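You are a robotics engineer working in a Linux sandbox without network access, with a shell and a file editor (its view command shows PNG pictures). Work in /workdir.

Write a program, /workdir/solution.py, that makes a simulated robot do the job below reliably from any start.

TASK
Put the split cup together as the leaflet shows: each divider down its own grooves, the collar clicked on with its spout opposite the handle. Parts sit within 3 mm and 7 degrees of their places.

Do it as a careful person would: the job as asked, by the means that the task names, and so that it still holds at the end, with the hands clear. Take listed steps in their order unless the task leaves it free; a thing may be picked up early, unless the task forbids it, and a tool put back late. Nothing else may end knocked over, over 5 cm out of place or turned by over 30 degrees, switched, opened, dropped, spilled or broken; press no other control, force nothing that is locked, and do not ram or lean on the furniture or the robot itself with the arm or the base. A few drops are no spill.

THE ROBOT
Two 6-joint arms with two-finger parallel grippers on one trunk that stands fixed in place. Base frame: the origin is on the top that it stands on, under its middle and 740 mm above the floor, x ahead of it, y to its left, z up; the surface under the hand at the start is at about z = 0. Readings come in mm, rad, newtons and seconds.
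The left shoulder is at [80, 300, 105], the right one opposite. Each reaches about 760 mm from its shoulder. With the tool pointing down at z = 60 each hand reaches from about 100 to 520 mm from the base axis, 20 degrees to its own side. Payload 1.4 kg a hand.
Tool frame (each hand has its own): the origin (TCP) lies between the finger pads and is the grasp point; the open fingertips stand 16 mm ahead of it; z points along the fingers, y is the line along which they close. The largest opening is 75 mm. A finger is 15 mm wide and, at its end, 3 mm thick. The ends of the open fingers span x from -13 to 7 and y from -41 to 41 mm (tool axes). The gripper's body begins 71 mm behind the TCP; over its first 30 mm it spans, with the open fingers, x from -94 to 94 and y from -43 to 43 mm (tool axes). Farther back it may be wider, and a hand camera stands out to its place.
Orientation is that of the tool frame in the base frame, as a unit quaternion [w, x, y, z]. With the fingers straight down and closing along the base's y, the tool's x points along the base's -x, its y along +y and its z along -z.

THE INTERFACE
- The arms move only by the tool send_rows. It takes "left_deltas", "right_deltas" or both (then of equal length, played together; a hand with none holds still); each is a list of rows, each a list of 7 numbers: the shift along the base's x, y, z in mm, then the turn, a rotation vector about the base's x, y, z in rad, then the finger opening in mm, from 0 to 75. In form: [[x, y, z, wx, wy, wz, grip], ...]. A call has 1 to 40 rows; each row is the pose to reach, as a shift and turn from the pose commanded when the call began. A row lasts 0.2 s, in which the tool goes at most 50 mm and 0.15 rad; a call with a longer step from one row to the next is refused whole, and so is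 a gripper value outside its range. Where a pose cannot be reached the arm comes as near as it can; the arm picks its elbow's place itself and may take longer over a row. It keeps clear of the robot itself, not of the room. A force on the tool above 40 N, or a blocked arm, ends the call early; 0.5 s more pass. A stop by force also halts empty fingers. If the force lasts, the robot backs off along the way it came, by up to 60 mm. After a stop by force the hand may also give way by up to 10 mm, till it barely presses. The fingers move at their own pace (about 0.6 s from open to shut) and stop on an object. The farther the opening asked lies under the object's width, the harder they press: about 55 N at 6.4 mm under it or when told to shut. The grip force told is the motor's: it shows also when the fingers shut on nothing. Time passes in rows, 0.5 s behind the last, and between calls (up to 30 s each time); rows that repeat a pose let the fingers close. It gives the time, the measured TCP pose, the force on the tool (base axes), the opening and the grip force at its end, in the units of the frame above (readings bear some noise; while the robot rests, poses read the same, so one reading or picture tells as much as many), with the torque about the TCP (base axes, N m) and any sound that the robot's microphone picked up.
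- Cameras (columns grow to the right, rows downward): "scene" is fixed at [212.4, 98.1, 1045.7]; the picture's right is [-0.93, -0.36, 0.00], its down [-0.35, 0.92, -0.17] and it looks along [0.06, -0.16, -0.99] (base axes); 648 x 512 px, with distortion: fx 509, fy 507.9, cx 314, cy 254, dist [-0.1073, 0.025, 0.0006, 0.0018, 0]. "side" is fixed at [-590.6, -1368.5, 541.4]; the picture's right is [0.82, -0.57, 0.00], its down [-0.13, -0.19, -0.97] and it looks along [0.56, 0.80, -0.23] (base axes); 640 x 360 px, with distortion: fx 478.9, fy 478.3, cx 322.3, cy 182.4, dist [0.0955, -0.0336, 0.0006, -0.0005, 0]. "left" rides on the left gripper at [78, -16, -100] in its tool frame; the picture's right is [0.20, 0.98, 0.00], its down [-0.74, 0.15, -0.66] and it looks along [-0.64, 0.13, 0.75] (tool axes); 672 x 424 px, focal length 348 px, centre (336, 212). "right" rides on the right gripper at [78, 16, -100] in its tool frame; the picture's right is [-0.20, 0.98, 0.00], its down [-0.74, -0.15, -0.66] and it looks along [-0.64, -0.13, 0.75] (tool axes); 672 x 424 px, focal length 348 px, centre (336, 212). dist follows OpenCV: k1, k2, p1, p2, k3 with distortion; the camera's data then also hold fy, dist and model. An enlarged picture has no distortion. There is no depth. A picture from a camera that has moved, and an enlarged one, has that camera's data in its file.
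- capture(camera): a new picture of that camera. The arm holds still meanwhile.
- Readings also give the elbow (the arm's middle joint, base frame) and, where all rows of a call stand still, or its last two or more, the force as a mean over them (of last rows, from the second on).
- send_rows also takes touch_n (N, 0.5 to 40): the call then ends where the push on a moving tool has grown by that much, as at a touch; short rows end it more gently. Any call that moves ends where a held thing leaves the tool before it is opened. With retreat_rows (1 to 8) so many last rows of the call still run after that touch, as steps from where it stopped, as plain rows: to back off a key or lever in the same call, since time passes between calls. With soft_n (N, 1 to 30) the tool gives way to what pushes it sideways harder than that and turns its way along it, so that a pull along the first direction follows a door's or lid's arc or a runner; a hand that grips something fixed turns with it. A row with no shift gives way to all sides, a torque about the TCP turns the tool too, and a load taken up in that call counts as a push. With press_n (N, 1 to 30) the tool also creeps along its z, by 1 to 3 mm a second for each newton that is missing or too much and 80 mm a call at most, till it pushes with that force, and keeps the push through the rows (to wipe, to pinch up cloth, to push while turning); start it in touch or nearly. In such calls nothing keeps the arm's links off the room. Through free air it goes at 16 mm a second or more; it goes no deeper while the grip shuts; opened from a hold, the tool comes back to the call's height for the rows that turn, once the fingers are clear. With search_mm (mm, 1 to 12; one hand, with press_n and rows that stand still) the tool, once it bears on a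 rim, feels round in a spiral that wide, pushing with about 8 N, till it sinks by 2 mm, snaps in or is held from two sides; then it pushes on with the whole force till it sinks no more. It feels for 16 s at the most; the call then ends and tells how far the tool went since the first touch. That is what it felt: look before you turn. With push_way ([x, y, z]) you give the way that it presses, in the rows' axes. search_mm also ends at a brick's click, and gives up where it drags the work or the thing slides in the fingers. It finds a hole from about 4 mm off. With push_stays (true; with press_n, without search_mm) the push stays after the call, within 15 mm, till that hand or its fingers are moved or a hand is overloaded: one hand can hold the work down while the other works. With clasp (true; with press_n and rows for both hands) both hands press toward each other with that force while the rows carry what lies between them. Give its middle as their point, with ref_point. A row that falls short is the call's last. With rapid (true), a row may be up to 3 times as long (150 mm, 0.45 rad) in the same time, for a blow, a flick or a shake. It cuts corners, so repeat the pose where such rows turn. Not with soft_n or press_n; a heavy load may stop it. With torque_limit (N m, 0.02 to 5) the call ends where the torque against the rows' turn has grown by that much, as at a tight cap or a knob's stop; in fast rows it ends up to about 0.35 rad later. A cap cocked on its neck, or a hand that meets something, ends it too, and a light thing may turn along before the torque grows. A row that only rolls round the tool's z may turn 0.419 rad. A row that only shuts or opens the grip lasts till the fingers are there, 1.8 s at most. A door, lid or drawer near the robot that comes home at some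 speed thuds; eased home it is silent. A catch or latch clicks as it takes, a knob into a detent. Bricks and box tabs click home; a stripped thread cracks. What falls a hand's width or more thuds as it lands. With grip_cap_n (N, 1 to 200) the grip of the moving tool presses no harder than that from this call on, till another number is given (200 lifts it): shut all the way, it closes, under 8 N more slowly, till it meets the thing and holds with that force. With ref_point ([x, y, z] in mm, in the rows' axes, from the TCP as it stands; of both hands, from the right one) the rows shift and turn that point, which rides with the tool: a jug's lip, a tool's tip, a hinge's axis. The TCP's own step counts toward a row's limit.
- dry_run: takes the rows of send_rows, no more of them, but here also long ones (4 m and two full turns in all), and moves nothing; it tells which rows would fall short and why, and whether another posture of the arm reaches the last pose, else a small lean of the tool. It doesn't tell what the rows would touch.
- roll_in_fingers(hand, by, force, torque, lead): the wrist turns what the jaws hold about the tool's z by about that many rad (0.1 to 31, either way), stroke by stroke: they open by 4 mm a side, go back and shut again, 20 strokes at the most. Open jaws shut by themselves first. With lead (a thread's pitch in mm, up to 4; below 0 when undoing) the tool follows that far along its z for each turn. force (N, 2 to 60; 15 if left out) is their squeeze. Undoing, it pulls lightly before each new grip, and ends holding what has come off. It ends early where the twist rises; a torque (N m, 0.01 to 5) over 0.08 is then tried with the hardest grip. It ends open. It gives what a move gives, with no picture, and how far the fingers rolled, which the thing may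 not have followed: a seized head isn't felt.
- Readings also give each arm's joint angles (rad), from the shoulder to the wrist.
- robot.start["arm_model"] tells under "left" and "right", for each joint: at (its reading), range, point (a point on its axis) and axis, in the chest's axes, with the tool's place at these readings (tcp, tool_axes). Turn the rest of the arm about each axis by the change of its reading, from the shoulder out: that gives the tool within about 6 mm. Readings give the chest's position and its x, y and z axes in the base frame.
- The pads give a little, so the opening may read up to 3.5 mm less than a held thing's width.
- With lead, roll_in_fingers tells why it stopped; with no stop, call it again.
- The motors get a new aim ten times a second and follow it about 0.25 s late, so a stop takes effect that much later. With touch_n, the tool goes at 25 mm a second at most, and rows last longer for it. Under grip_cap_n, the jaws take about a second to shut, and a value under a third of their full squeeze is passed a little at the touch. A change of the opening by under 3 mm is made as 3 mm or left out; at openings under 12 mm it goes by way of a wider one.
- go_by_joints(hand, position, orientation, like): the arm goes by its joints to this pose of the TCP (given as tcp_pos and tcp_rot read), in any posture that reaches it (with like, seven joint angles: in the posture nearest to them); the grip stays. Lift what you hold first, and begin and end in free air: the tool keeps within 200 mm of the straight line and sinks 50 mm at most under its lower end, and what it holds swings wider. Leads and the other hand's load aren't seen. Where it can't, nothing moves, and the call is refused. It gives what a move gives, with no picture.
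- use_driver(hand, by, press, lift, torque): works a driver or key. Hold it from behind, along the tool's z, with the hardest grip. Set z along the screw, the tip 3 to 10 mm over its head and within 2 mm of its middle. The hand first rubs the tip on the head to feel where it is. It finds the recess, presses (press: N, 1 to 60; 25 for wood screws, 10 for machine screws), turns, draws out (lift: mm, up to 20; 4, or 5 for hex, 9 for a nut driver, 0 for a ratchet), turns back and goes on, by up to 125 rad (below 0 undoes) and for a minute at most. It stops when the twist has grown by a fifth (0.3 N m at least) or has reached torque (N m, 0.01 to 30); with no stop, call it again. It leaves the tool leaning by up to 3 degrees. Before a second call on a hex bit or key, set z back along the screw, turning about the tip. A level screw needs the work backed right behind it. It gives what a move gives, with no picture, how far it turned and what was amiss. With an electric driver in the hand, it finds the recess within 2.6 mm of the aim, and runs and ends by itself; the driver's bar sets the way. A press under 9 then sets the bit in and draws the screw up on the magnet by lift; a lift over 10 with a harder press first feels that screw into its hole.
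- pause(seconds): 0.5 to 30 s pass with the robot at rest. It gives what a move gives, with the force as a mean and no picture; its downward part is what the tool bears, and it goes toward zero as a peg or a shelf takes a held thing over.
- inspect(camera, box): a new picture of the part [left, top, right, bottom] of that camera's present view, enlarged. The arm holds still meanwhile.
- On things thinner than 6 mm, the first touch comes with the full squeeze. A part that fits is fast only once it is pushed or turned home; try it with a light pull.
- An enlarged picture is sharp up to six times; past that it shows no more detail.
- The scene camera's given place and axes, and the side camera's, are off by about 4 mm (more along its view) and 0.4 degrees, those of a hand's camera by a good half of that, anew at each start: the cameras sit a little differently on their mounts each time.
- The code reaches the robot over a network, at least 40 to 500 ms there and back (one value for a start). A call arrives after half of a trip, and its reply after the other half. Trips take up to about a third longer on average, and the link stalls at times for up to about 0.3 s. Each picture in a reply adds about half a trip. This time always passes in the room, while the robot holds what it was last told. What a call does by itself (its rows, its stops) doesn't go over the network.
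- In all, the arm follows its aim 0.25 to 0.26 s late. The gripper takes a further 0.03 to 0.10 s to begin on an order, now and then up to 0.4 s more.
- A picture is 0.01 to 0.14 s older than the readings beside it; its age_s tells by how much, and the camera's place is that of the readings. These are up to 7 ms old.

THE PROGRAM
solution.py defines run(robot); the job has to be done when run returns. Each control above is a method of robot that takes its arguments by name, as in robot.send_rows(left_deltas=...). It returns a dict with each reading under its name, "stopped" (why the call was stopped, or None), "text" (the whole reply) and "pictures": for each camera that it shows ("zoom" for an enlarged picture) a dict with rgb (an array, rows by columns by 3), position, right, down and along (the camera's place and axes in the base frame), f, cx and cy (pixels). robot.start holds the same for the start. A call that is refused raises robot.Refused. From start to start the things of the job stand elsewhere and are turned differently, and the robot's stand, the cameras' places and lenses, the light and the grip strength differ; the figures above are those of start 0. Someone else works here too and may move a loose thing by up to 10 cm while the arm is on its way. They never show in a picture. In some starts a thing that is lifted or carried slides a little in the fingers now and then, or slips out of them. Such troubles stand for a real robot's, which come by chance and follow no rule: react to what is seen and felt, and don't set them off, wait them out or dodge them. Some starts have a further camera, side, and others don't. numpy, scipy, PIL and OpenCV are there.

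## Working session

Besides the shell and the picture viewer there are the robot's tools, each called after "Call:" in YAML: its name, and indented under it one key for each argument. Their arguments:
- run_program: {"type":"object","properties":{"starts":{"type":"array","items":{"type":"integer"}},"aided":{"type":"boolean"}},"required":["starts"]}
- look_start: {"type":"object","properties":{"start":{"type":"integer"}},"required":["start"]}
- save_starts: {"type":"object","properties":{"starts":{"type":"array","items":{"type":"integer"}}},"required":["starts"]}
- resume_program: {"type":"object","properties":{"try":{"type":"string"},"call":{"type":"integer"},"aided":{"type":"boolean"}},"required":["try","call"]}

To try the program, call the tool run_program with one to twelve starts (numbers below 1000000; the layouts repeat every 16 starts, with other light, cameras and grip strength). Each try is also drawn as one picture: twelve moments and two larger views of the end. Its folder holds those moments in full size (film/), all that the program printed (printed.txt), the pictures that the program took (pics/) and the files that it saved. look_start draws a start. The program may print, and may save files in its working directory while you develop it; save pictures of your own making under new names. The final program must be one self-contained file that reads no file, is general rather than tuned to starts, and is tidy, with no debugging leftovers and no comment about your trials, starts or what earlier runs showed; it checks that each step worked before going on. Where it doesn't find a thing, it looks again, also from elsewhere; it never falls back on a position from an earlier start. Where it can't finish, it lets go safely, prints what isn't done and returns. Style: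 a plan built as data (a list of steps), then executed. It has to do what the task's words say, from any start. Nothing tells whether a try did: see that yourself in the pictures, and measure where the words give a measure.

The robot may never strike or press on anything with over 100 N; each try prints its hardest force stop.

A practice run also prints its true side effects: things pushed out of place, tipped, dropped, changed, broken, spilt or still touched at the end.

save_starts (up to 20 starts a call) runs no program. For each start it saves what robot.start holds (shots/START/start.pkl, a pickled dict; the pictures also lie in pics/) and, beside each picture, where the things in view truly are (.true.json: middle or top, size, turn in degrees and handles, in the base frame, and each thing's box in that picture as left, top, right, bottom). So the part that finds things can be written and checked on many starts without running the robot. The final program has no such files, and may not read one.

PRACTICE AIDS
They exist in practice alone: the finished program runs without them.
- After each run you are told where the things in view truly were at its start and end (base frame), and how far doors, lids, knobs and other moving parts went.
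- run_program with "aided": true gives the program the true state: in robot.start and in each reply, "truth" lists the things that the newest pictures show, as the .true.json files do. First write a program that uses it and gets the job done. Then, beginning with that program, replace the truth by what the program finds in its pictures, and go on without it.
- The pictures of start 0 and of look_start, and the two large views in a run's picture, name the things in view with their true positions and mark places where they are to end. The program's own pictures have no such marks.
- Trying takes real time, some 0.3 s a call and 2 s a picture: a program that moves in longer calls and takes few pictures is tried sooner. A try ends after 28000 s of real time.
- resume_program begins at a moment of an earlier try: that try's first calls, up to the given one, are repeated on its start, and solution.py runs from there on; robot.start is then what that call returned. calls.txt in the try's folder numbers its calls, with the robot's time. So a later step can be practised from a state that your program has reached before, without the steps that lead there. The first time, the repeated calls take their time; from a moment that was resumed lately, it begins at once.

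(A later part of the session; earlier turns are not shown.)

```bash
cd /workdir; ls; wc -l src/*.py; cat tools/build.sh tools/resume.sh
```

```text
exp
pics
runs
shots
solution.py
src
src_ctx2
start0
tools
v
   74 src/a_geom.py
  105 src/b_shape.py
  217 src/c_view.py
   89 src/d_parts.py
  253 src/e_arm.py
  112 src/f_room.py
   91 src/g_find.py
  176 src/h_bench.py
  164 src/i_job.py
  270 src/j_work.py
 1551 total
cd /workdir; cat src/[a-z]_*.py > solution.py
for f in "$@"; do cat exp/$f.py >> solution.py; done
python3 -c "exec(open('solution.py').read())"
# usage: sh tools/resume.sh runs/NNN_startX STEP [exp files]  -> builds solution.py with the state embedded; prints the call number
cd /workdir; r=$1; k=$2; shift; shift; sh tools/build.sh debug "$@"
f=$(ls $r/state_${k}_*.pkl | head -1); echo "RESUME = '$(base64 -w0 $f)'" >> solution.py; echo $f
```

```bash
cd /workdir; cat src/j_work.py
```

```text
# ---------------------------------------------------------------- the work

IN_HAND = (0.4, 0.4, 0.4, 0.004, 0.004, 0.004)
ATTEMPTS = 5


class Worker:
    def __init__(self, bench):
        self.bench, self.room, self.planner = bench, bench.room, Planner(bench.room)
        self.watcher = self.way = None

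    # -- taking and leaving

    def make_way(self, arm, postures):
        """Parks the other arm if it is near these postures."""
        if postures is None:
            raise Trouble(f'the {arm.side} arm cannot reach there')
        if self.room.from_partner(arm, *arm.balls(postures)).min() < 25:
            self.bench.park(self.room.partner(arm))

    def approach(self, arm, part, grasp):
        """Brings the hand before a grasp, by what its camera shows."""
        postures = self.planner.postures(arm, part.frame @ grasp.frame, LIFT)
        self.make_way(arm, postures)
        arm.opening = grasp.opening
        self.room.travel(arm, postures[0])
        for _ in range(3):
            self.bench.look_at(arm, part.ground)
            before = part.frame @ grasp.frame @ pose((0, 0, -BACK_OFF))
            if np.linalg.norm(gap(arm.frame, before)[0]) < 6:
                break
            arm.glide(before)

    @staticmethod
    def hold(arm, part, frame):
        part.put(frame, arm)
        arm.load = apply(part.offset, part.shape.points[::len(part.shape.points) // 70])

    def take(self, arm, part, grasp):
        self.approach(arm, part, grasp)
        hold = part.frame @ grasp.frame
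        top = apply(part.carrier.frame, part.carrier.shape.bulk)[:, 2].max() if part.carrier else 0
        lift = max(top + 12 - part.frame[2, 3], LIFT)
        arm.glide(hold @ pose((0, 0, -20)))
        for _ in range(3):
            arm.glide(hold, 7)
            if np.linalg.norm(gap(arm.frame, hold)[0]) < 2:
                break
        arm.grip(0)
        if abs(arm.width - grasp.width) > 3.5 or arm.width < 0.5:
            arm.grip(grasp.opening)
            arm.glide(arm.frame @ pose((0, 0, -BACK_OFF)))
            raise Lost(f'the fingers missed the {part.name}')
        self.hold(arm, part, part.frame)
        arm.glide(moved(arm.frame, (0, 0, lift)), 6)

    @staticmethod
    def let_go(arm, part, grasp, frame, carrier=None):
        arm.load = arm.load[:0]
        arm.grip(grasp.let_go)
        part.put(frame, carrier)
        arm.glide(arm.frame @ pose((0, 0, -BACK_OFF)), 8)

    def set_down(self, arm, part, grasp, spot):
        postures = self.planner.postures(arm, spot @ inv(part.offset), LIFT)
        self.make_way(arm, postures)
        self.room.travel(arm, postures[-1])
        arm.glide(moved(spot, (0, 0, 12)) @ inv(part.offset), 7)
        arm.follow(arm.line(moved(spot, (0, 0, -5)) @ inv(part.offset), 2), touch_n=12)
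        self.let_go(arm, part, grasp, flattened(part.frame))

    # -- measuring

    def watch(self, arm, base, target, hold, postures):
        """Sets the other hand's camera to watch this one work, if there is room for that."""
        self.watcher = self.room.partner(arm)
        lookout = self.planner.lookout(self.watcher, target, hold, postures)
        if lookout is None:
            self.watcher = None
            self.make_way(arm, postures)
            return
        if lookout is not self.watcher.joints:
            self.watcher.opening = OPEN
            self.room.travel(self.watcher, lookout)
        self.bench.look_at(self.watcher, base)

    def views_of(self, arm, part, base):
        """Pictures of a part from the hands that can see it, each placed by the thing that the part goes on."""
        eyes = [self.watcher] if self.watcher else []
        lens = self.bench.lens(arm)
        if not eyes or HANDLING[part.name].own_look and lens.within(lens.project(apply(base.frame, base.shape.points))).mean() > 0.6:
            eyes.append(arm)
        for eye in eyes:
            self.bench.look_at(eye, base)
        return [self.bench.picture(eye, apply(part.frame, part.shape.bulk), 18) for eye in eyes]

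    def gauge(self, arm, part, base, spread=FREE):
        """Measures how the held part lies."""
        views, covers = self.views_of(arm, part, base), self.bench.covers(part)
        if len(views) > 1 or part.shape is COMB:
            spread = IN_HAND
        guesses = [arm.frame @ pose((0, 0, PADS), turn((0, angle, 0))) @ pose((0, 0, -PADS)) @ part.offset
                   for angle in (0, -0.08, 0.08, -0.17, 0.17, -0.3, 0.3)]
        frame, share = sighted(views[0], part.shape, guesses, 22, spread, covers)
        if len(views) > 1:
            for view in views[::-1]:
                frame, _ = sighted(view, part.shape, [frame], 10, spread, covers)
            frame, share = fit(views, part.shape, frame, FREE, covers)
        if share < LEAST_SHARE_NEAR:
            raise Trouble(f'the {part.name} cannot be made out in the hand')
        self.hold(arm, part, frame)

    @staticmethod
    def miss(part, seat, height):
        """How far the part is off its line over the seat, in units of its slack, and how far above a height."""
        handling = HANDLING[part.name]
        off = apply(inv(seat) @ part.frame, handling.guides) - handling.guides
        return np.linalg.norm(off[:, :2] / handling.slack, axis=1).max(), off[:, 2].mean() - height

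    def check_seated(self, arm, part, base):
        seat, view = part.frame, self.views_of(arm, part, base)[0]
        frame, share = sighted(view, part.shape, [seat], 12, IN_HAND, self.bench.covers(part))
        top = part.shape.middle * (1, 1, 2)
        return apply(inv(seat) @ frame, top) - top, share

    # -- fitting

    def bring(self, arm, part, base, seat):
        """Carries the held part over its seat."""
        arrival, hover = HANDLING[part.name].heights[:2]
        hold = base.frame @ seat @ inv(part.offset)
        postures = self.planner.postures(arm, hold, arrival)
        if postures is None:
            raise Trouble(f'the {arm.side} arm cannot reach the {base.name}')
        self.watch(arm, base, apply(base.frame @ seat, part.shape.middle * (1, 1, 0.5) + (0, 0, hover)), hold, postures)
        self.room.travel(arm, arm.posture(moved(base.frame @ seat @ inv(part.offset), (0, 0, arrival))))
        self.gauge(arm, part, base)

    def line_up(self, arm, part, base, seat):
        hover = HANDLING[part.name].heights[1]
        for attempt in range(16):
            arm.ease(base.frame @ seat @ pose((0, 0, hover + 2 * (attempt == 0))) @ inv(part.offset), (0, 0, 15))
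            allowed = 1 + 0.04 * attempt
            if self.miss(part, base.frame @ seat, hover)[0] < allowed or attempt == 0:
                self.gauge(arm, part, base)
                if self.miss(part, base.frame @ seat, hover)[0] < allowed:
                    return
        raise Trouble(f'the {part.name} cannot be lined up')

    def lower(self, arm, part, base, seat):
        """Lowers the lined-up part in stages. Tells whether it went down freely."""
        stages = HANDLING[part.name].heights[2:]
        for height in stages:
            arm.follow(arm.line(base.frame @ seat @ pose((0, 0, height)) @ inv(part.offset), 3), touch_n=15)
            if height != stages[-1] or len(stages) == 1:
                self.gauge(arm, part, base, IN_HAND)
            aside, above = self.miss(part, base.frame @ seat, height)
            if above > 4 or aside > 3:
                return False
        return True

    def draw_out(self, arm, part, seat):
        below = -self.miss(part, seat, HANDLING[part.name].heights[0])[1]
        arm.follow(arm.line(moved(arm.frame, (0, 0, below)), 5))

    def insert(self, arm, part, base, seat):
        for _ in range(4):
            try:
                self.line_up(arm, part, base, seat)
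                if self.lower(arm, part, base, seat):
                    return
            except Trouble:
                self.draw_out(arm, part, base.frame @ seat)
                raise
            self.draw_out(arm, part, base.frame @ seat)
            self.gauge(arm, part, base)
        raise Trouble(f'the {part.name} does not go in')

    def fit_part(self, step):
        """Takes a part to its seat, by way of a spot on the table where no one grasp will do."""
        part, base = self.bench.things[step.part], self.bench.things[step.base]
        for _ in range(4):
            seats = [base.frame @ step.seat @ upright(0, 0, 0, np.radians(angle)) for angle in HANDLING[part.name].turns]
            held = part.carrier in self.room.arms
            self.way, final = self.planner.onward(part, seats, self.way) if held else self.planner.choose(part, seats)
            _, arm, grasp, target = self.way
            seat = inv(base.frame) @ target
            if not held:
                self.take(arm, part, grasp)
            if final:
                self.bring(arm, part, base, seat)
                self.insert(arm, part, base, seat)
                self.let_go(arm, part, grasp, base.frame @ seat, base)
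                self.check_seated(arm, part, base)
                return
            self.set_down(arm, part, grasp, target)
        raise Trouble(f'the {part.name} cannot be taken the right way')

    def click_on(self, step):
        """Presses on the collar's flange with the open fingertips until it is heard to snap."""
        part, base = self.bench.things[step.part], self.bench.things[step.base]
        ways = self.planner.presses(part)
        for _, arm, grasp, _ in ways[::max(len(ways) // 3, 1)]:
            self.approach(arm, part, grasp)
            arm.glide(moved(part.frame @ grasp.frame, (0, 0, 20)))
            for _ in range(4):
                arm.ease(moved(part.frame @ grasp.frame, (0, 0, 7)), (0, 0, 12))
                if np.linalg.norm(gap(arm.frame, part.frame @ grasp.frame)[0][:2]) < 2:
                    break
            arm.follow(arm.line(part.frame @ grasp.frame, 2))
            snapped = arm.press((12, 20, 25, 29, 33))
            arm.glide(moved(arm.frame, (0, 0, 30)))
            if snapped:
                part.put(base.frame @ step.seat, base)
                return
        raise Trouble(f'the {part.name} does not click on')

    # -- going through the plan

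    def regroup(self):
        """Gets the arms out of the way and finds the loose things anew."""
        for part in self.bench.things.values():
            arm = part.carrier
            if arm in self.room.arms and arm.width < 0.5:
                arm.load = arm.load[:0]
                part.put(flattened(part.frame))
                if part.name not in LOOSE:
                    raise Trouble(f'the {part.name} has fallen')
        self.bench.survey([name for name in LOOSE if self.bench.things[name].carrier is None])

    def carry_out(self, step):
        for attempt in range(ATTEMPTS):
            try:
                return step.action(self, step)
            except Trouble as trouble:
                if attempt == ATTEMPTS - 1:
                    raise
                print(f'Trying again: {trouble}.')
                self.regroup()

    def finish(self):
        for arm in self.room.arms:
            self.bench.park(arm)


Step = namedtuple('Step', 'action part base seat')
FLOOR = 5.2
PLAN = [
    Step(Worker.fit_part, 'purple divider', 'cup', pose((0, 0, FLOOR))),
    Step(Worker.fit_part, 'first teal divider', 'cup', pose((0, GROOVE_PITCH, FLOOR))),
    Step(Worker.fit_part, 'second teal divider', 'cup', pose((0, -GROOVE_PITCH, FLOOR))),
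    Step(Worker.fit_part, 'first pink divider', 'cup', pose((0, 2 * GROOVE_PITCH, FLOOR))),
    Step(Worker.fit_part, 'second pink divider', 'cup', pose((0, -2 * GROOVE_PITCH, FLOOR))),
    Step(Worker.fit_part, 'handle', 'cup', pose((-82.75, 0, 18.8))),
    Step(Worker.fit_part, 'collar', 'cup', pose((0, 0, 86.2))),
    Step(Worker.click_on, 'collar', 'cup', pose((0, 0, 84.9))),
    Step(Worker.fit_part, 'comb', 'collar', pose((62, 0, 14))),
]


def run(robot):
    bench = Bench(robot)
    worker = Worker(bench)
    bench.draw_back()
    bench.survey(list(LOOKS))
    for step in PLAN:
        worker.carry_out(step)
    worker.finish()
```

```bash
cd /workdir; cat src/a_geom.py src/b_shape.py src/c_view.py
```

```text
"""Puts the split cup together: dividers, handle, collar and comb, in the leaflet's order."""
import copy
import itertools
from collections import namedtuple

import cv2
import numpy as np
from scipy.spatial import ConvexHull
from scipy.spatial.transform import Rotation

# ---------------------------------------------------------------- poses (4 x 4, mm)


def turn(vector):
    return cv2.Rodrigues(np.asarray(vector, float))[0]


def turn_of(matrix):
    return Rotation.from_matrix(matrix).as_rotvec()


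def pose(place=(0, 0, 0), axes=None):
    result = np.eye(4)
    result[:3, 3] = place
    if axes is not None:
        result[:3, :3] = axes
    return result


def upright(x, y, z, yaw):
    return pose((x, y, z), turn((0, 0, yaw)))


def inv(frame):
    return pose(-frame[:3, :3].T @ frame[:3, 3], frame[:3, :3].T)


def apply(frame, points):
    return np.asarray(points, float) @ frame[:3, :3].T + frame[:3, 3]


def yaw_of(frame):
    return np.arctan2(frame[1, 0], frame[0, 0])


def tilt_of(frame):
    return np.arccos(np.clip(frame[2, 2], -1, 1))


def wrap(angle):
    return (angle + np.pi) % (2 * np.pi) - np.pi


def unit(vectors):
    return vectors / np.maximum(np.linalg.norm(vectors, axis=-1, keepdims=True), 1e-9)


def gap(first, second):
    """Shift and turn that lead from the first pose to the second."""
    return second[:3, 3] - first[:3, 3], turn_of(second[:3, :3] @ first[:3, :3].T)


def moved(frame, shift=(0, 0, 0), spin=(0, 0, 0)):
    return pose(frame[:3, 3] + shift, turn(spin) @ frame[:3, :3])


def flattened(frame):
    return upright(*frame[:2, 3], 0, yaw_of(frame))


def heading(angle):
    return np.array([np.cos(angle), np.sin(angle)])


# ---------------------------------------------------------------- edge models


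def box(xs, ys, zs):
    return np.array([(x, y, z) for x in xs for y in ys for z in zs], float)


def bevelled(xs, ys, zs, bevel):
    low, high = np.array([xs, ys, zs], float).T
    return np.vstack([box(*zip(low + bevel * (1 - axis), high - bevel * (1 - axis))) for axis in np.eye(3)])


def mirrored(points, axis):
    result = np.array(points, float)
    result[:, axis] *= -1
    return result


def ring_pieces(inner, outer, zs, count=24):
    angles = np.linspace(0, 2 * np.pi, count + 1)
    inner = inner / np.cos(np.pi / count)
    return [np.array([(r * np.cos(a), r * np.sin(a), z) for r in (inner, outer) for a in pair for z in zs])
            for pair in zip(angles, angles[1:])]


def circle(radius, z, count=72):
    angles = np.linspace(0, 2 * np.pi, count + 1)
    return np.c_[radius * np.cos(angles), radius * np.sin(angles), np.full(count + 1, z)]


class Solid:
    """A union of convex pieces, for telling what it contains and what it hides."""

    def __init__(self, pieces):
        self.pieces = [np.asarray(piece, float) for piece in pieces]
        planes = [np.unique(ConvexHull(piece).equations.round(5) + 0.0, axis=0) for piece in self.pieces]
        self.planes = np.vstack(planes).astype(np.float32)
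        self.first = np.cumsum([0] + [len(p) for p in planes[:-1]])

    def heights(self, points):
        return np.asarray(points, np.float32) @ self.planes[:, :3].T + self.planes[:, 3]

    def distance(self, points):
        return np.maximum.reduceat(self.heights(points), self.first, axis=1).min(axis=1)

    def hides(self, points, eye, margin=-0.08):
        start, end = self.heights(points) - margin, self.heights([eye]) - margin
        rate = end - start
        crossing = -start / np.where(np.abs(rate) < 1e-6, 1e-6, rate)
        enters = np.maximum.reduceat(np.where(rate <= -1e-6, crossing, 0), self.first, axis=1)
        leaves = np.minimum.reduceat(np.where(rate > -1e-6, crossing, 1), self.first, axis=1)
        return (np.minimum(leaves, 1) > np.maximum(enters, 0)).any(axis=1)


def hull_edges(piece):
    hull = ConvexHull(piece)
    for face, corners in enumerate(hull.simplices):
        for k, other in enumerate(hull.neighbors[face]):
            if other > face and hull.equations[face, :3] @ hull.equations[other, :3] < 0.985:
                yield piece[np.delete(corners, k)]


def spaced(edges, spacing):
    points, ways = [np.zeros((0, 3))], [np.zeros((0, 3))]
    for a, b in edges:
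        count = int(round(np.linalg.norm(b - a) / spacing))
        points.append(a + np.outer((np.arange(count) + 0.5) / max(count, 1), b - a))
        ways.append(np.tile(unit(b - a), (count, 1)))
    return np.vstack(points), np.vstack(ways)


class Shape:
    """Points along the edges of a part. Pieces give edges and hide; fillers only hide; lines only show."""

    def __init__(self, pieces=(), lines=(), fillers=(), spacing=2.0, plain=False):
        self.plain = plain
        self.solid = Solid([*pieces, *fillers])
        points, ways = spaced([edge for piece in self.solid.pieces[:len(pieces)] for edge in hull_edges(piece)], spacing)
        keep = self.sharp(points, ways)
        more, more_ways = spaced([pair for line in lines for pair in zip(line, line[1:])], spacing)
        outside = self.solid.distance(more) > -0.1 if len(more) else []
        self.points = np.vstack([points[keep], more[outside]])
        self.ways = np.vstack([ways[keep], more_ways[outside]])
        self.middle = (self.points.min(axis=0) + self.points.max(axis=0)) / 2
        self.bulk = self.points[ConvexHull(self.points).vertices]

    def joined(self, others):
        """This shape with others, given with their poses in its frame."""
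        whole = copy.copy(self)
        whole.plain = self.plain and not others
        whole.solid = Solid(self.solid.pieces + [apply(at, piece) for shape, at in others for piece in shape.solid.pieces])
        whole.points = np.vstack([self.points, *[apply(at, shape.points) for shape, at in others]])
        whole.ways = np.vstack([self.ways, *[shape.ways @ at[:3, :3].T for shape, at in others]])
        return whole

    def sharp(self, points, ways):
        """Drops what lies inside the part or on a seam between two of its pieces."""
        across = unit(np.cross(ways, (0.31, 0.53, 0.79)))
        up = np.cross(ways, across)
        angles = np.linspace(0, 2 * np.pi, 36, endpoint=False)
        filled = np.mean([self.solid.distance(points + 0.25 * (np.cos(a) * across + np.sin(a) * up)) < 1e-3
                          for a in angles], axis=0)
        return (np.abs(filled - 0.5) > 0.04) & (filled < 0.9)


# ---------------------------------------------------------------- pictures and fitting


class View:
    """A picture with its camera."""

    def __init__(self, picture):
        self.rgb = np.ascontiguousarray(picture['rgb'])
        axes = np.array([picture['right'], picture['down'], picture['along']], float).T
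        self.frame = pose(picture['position'], Rotation.from_matrix(axes).as_matrix())
        self.focal = np.array([picture['f'], picture.get('fy', picture['f'])])
        self.centre = np.array([picture['cx'], picture['cy']]) - PIXEL_MIDDLE
        self.dist = np.array(picture.get('dist', np.zeros(5)), float)
        self.size = np.array(self.rgb.shape[1::-1])
        self.tones = cv2.GaussianBlur(self.rgb.astype(np.float32) + 10, (0, 0), 0.8)

    @property
    def eye(self):
        return self.frame[:3, 3]

    def project(self, points):
        local = apply(inv(self.frame), points)
        flat = local[..., :2] / np.maximum(local[..., 2:], 1.0)
        if self.dist.any():
            k1, k2, p1, p2, k3 = self.dist
            x, y = flat[..., 0], flat[..., 1]
            r2 = np.minimum(x * x + y * y, 1.2)
            gain = 1 + r2 * (k1 + r2 * (k2 + r2 * k3))
            flat = np.stack([x * gain + 2 * p1 * x * y + p2 * (r2 + 2 * x * x),
                             y * gain + p1 * (r2 + 2 * y * y) + 2 * p2 * x * y], axis=-1)
        return flat * self.focal + self.centre

    def on_level(self, pixels, z):
        """Where the rays through these pixels meet the height z."""
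        flat = (np.asarray(pixels, float).reshape(-1, 2) - self.centre) / self.focal
        flat = cv2.undistortPoints(flat[:, None], np.eye(3), self.dist)[:, 0]
        rays = np.c_[flat, np.ones(len(flat))] @ self.frame[:3, :3].T
        return self.eye + rays * ((z - self.eye[2]) / rays[:, 2:])

    def within(self, pixels, margin=0):
        return ((pixels >= margin) & (pixels <= self.size - 1 - margin)).all(axis=-1)

    def scale(self, point):
        """Pixels to a millimetre at that point."""
        return self.focal[0] / max((point - self.eye) @ self.frame[:3, 2], 1.0)


PIXEL_MIDDLE = 0.5
TONE_GAIN = 115.0


def sample(image, pixels):
    pixels = pixels.astype(np.float32)
    return cv2.remap(image, pixels[..., 0], pixels[..., 1], cv2.INTER_LINEAR, borderMode=cv2.BORDER_REPLICATE)


def outline(view, shape, frame, covers=()):
    """The edge points of a shape that the view shows: their indices, pixels and normals in the picture."""
    points = apply(frame, shape.points)
    pixels = view.project(points)
    ways = view.project(points + shape.ways @ frame[:3, :3].T * 0.1) - pixels
    lengthwise = np.linalg.norm(ways, axis=1) > 0.025 * view.scale(apply(frame, shape.middle))
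    seen = np.flatnonzero(view.within(pixels, 3) & lengthwise)
    for solid, place, margin in [(shape.solid, frame, -0.08), *covers]:
        if len(seen):
            seen = seen[~solid.hides(apply(inv(place), points[seen]), apply(inv(place), view.eye), margin)]
    ways = unit(ways[seen])
    return seen, pixels[seen], np.c_[-ways[:, 1], ways[:, 0]]


def filled_sides(view, shape, frame, seen):
    """For each edge point, whether the shape shows ahead of its normal and behind it."""
    eye, points = apply(inv(frame), view.eye), shape.points[seen]
    aside = 0.4 * unit(np.cross(points - eye, shape.ways[seen]))
    return [shape.solid.hides(eye + 1.5 * (points + side - eye), eye, 0) for side in (aside, -aside)]


def profiles(view, pixels, normals, reach):
    """The colours along each normal, from reach pixels behind its point to as many ahead."""
    lines = pixels[:, None] + np.arange(-reach, reach + 1)[None, :, None] * normals[:, None]
    along = np.c_[normals[:, 1], -normals[:, 0]]
    return np.mean([sample(view.tones, lines + k * along[:, None]) for k in (-3, -1.5, 0, 1.5, 3)], axis=0)


def edges_across(profile):
    """Offsets and strengths of the steps in colour along each profile, leaving out two pixels at each end."""
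    steps = (profile[:, 2:] - profile[:, :-2]) / 2
    slope, contrast = np.linalg.norm(steps, axis=2), np.linalg.norm(steps / profile[:, 1:-1], axis=2)[:, 1:-1] * TONE_GAIN
    before, here, after = slope[:, :-2], slope[:, 1:-1], slope[:, 2:]
    peak = (here > before) & (here >= after)
    fine = 0.5 * (before - after) / np.minimum(before - 2 * here + after, -1e-6)
    strength = np.where(peak, contrast ** 2 / (contrast ** 2 + EDGE_CONTRAST ** 2), 0)
    return np.arange(peak.shape[1]) - peak.shape[1] // 2 + np.where(peak, fine, 0), strength ** 2


def paint_match(profile, ahead, behind):
    """For a part of one colour: how well the two sides of each step agree with where that colour has to be."""
    light = np.log(profile).mean(axis=2, keepdims=True)
    colours = np.dstack([np.log(profile) - light, light])
    middle = colours.shape[1] // 2
    paint = np.median(np.vstack([colours[ahead, middle + 4], colours[behind, middle - 4]]), axis=0)
    vivid = np.linalg.norm(paint[:3])
    like = np.exp(-np.square((colours - paint) / [*[0.15 + 0.4 * vivid] * 3, 0.7 + 1.5 * vivid]).sum(axis=2) ** 2)
    return np.prod([np.where(filled[:, None], side, 1 - 0.9 * side)
                    for filled, side in ((ahead, like[:, 4:]), (behind, like[:, :-4]))], axis=0)


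EDGE_CONTRAST = 3.0
CREASE_WORTH = 0.25


def fit(views, shape, frame, spread, covers=(), blur=(2.0, 1.0, 0.5, 0.3), prior=None):
    """Moves a shape onto the edges in the views. Spread is how far it may lie from the prior pose: along
    x, y, z in mm and about them in rad. Blur is the stages' tolerance in mm. Gives the pose and the share
    of its edges that were found."""
    prior = frame if prior is None else prior
    stiffness = np.diag(1 / np.square(spread))
    share = 0.0
    for width in blur:
        found = []
        for view in views:
            seen, pixels, normals = outline(view, shape, frame, covers)
            if len(seen) > 8:
                sigma = max(width * view.scale(apply(frame, shape.middle)), 0.7)
                profile = profiles(view, pixels, normals, int(3 * sigma + 4))
                (offsets, strength), (ahead, behind) = edges_across(profile), filled_sides(view, shape, frame, seen)
                if shape.plain:
                    strength *= paint_match(profile, ahead, behind)
                found.append((view, shape.points[seen], pixels, normals, sigma, offsets, strength,
                              np.where(ahead & behind, CREASE_WORTH, 1.0)))
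        if not found:
            return frame, 0.0
        for _ in range(8):
            middle = apply(frame, shape.middle)
            pull = np.r_[apply(prior, shape.middle) - middle, gap(frame, prior)[1]]
            matrix, vector, shares = stiffness.copy(), stiffness @ pull, []
            for view, local, pixels, normals, sigma, offsets, strength, worth in found:
                points = apply(frame, local)
                now = view.project(points)
                misses = offsets - ((now - pixels) * normals).sum(axis=1)[:, None]
                weights = strength * np.exp(-0.5 * (misses / sigma) ** 2)
                total = weights.sum(axis=1)
                trust = total / (total + 0.1)
                miss = (weights * misses).sum(axis=1) / np.maximum(total, 1e-9)
                rates = np.stack([((view.project(points + 0.01 * axis) - now) * normals).sum(axis=1) * 100
                                  for axis in np.eye(3)], axis=1)
                rates = np.c_[rates, np.cross(points - middle, rates)]
                weighted = rates * (worth * trust / (2 * sigma ** 2))[:, None]
                matrix += weighted.T @ rates
                vector += weighted.T @ miss
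                shares.append((worth @ trust, worth.sum()))
            step = np.linalg.solve(matrix, vector)
            frame = pose(middle + step[:3], turn(step[3:])) @ pose(-middle) @ frame
            share = np.divide(*np.sum(shares, axis=0))
    return frame, share


BEARINGS = 12


def edge_maps(view, shrink, slack):
    """For each bearing of a normal, how much each spot of the shrunk picture looks like such an edge."""
    tones = cv2.resize(np.log(view.tones) * TONE_GAIN, None, fx=1 / shrink, fy=1 / shrink, interpolation=cv2.INTER_AREA)
    dx, dy = (cv2.Sobel(tones, cv2.CV_32F, *order) / 8 for order in ((1, 0), (0, 1)))
    xx, xy, yy = (cv2.GaussianBlur((a * b).sum(axis=2), (0, 0), 0.7) for a, b in ((dx, dx), (dx, dy), (dy, dy)))
    power, bearing = np.hypot(xx - yy, 2 * xy), np.arctan2(2 * xy, xx - yy)
    strength = power / (power + EDGE_CONTRAST ** 2)
    maps = [strength * np.cos(bearing - 2 * np.pi * k / BEARINGS).clip(0) ** 3 for k in range(BEARINGS)]
    maps = [cv2.GaussianBlur(m, (0, 0), slack) for m in maps]
    return [m - 0.7 * cv2.GaussianBlur(m, (0, 0), 4 * slack + 3) for m in maps]


def search(view, shape, frames, reach, covers=(), grain=1.5, best=4):
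    """Slides each guess over the picture by up to reach mm. Gives the best as (score, guess, from, to),
    the last two being the pixels of the shape's middle."""
    scale = view.scale(apply(frames[0], shape.middle))
    shrink = max(1.0, scale * grain / 1.5)
    span = int(reach * scale / shrink) + 1
    maps = [np.pad(m, span + 1) for m in edge_maps(view, shrink, max(0.8, 0.6 * grain * scale / shrink))]
    results = []
    for frame in frames:
        _, pixels, normals = outline(view, shape, frame, covers)
        if len(pixels) < 20:
            continue
        every = len(pixels) // 500 + 1
        spots = np.round((pixels[::every] + 0.5) / shrink - 0.5).astype(int) + 1
        bins = np.round(np.arctan2(normals[::every, 1], normals[::every, 0]) / np.pi * BEARINGS).astype(int) % BEARINGS
        weights = np.bincount(bins, minlength=BEARINGS).clip(3) ** -0.5
        score = np.zeros((2 * span + 1, 2 * span + 1), np.float32)
        for (u, v), k in zip(spots, bins):
            score += weights[k] * maps[k][v:v + 2 * span + 1, u:u + 2 * span + 1]
        score /= weights[bins].sum()
        start = view.project(apply(frame, shape.middle))
        for _ in range(2):
            v, u = np.unravel_index(score.argmax(), score.shape)
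            results.append((float(score[v, u]), frame, start, start + (np.array([u, v]) - span) * shrink))
            cv2.circle(score, (int(u), int(v)), 4, -1, -1)
    return sorted(results, key=lambda result: -result[0])[:best]


def swung(view, frame, start, end):
    """The pose turned about the camera so that what showed at one pixel shows at the other."""
    a, b = (unit(view.on_level(pixel, view.eye[2] - 1)[0] - view.eye) for pixel in (start, end))
    return pose(view.eye, turn(np.cross(a, b))) @ pose(-view.eye) @ frame


def rolled(view, frame, middle, angle):
    return pose(view.eye, turn(unit(middle - view.eye) * angle)) @ pose(-view.eye) @ frame


def sighted(view, shape, guesses, reach, spread, covers=()):
    """The best pose in space for a shape near the guesses, and the share of its edges found there."""
    results = [fit([view], shape, swung(view, guess, start, end), spread, covers)
               for _, guess, start, end in search(view, shape, guesses, reach, covers, best=3)]
    return max([(guesses[0], 0.0), *results], key=lambda result: result[1])
```

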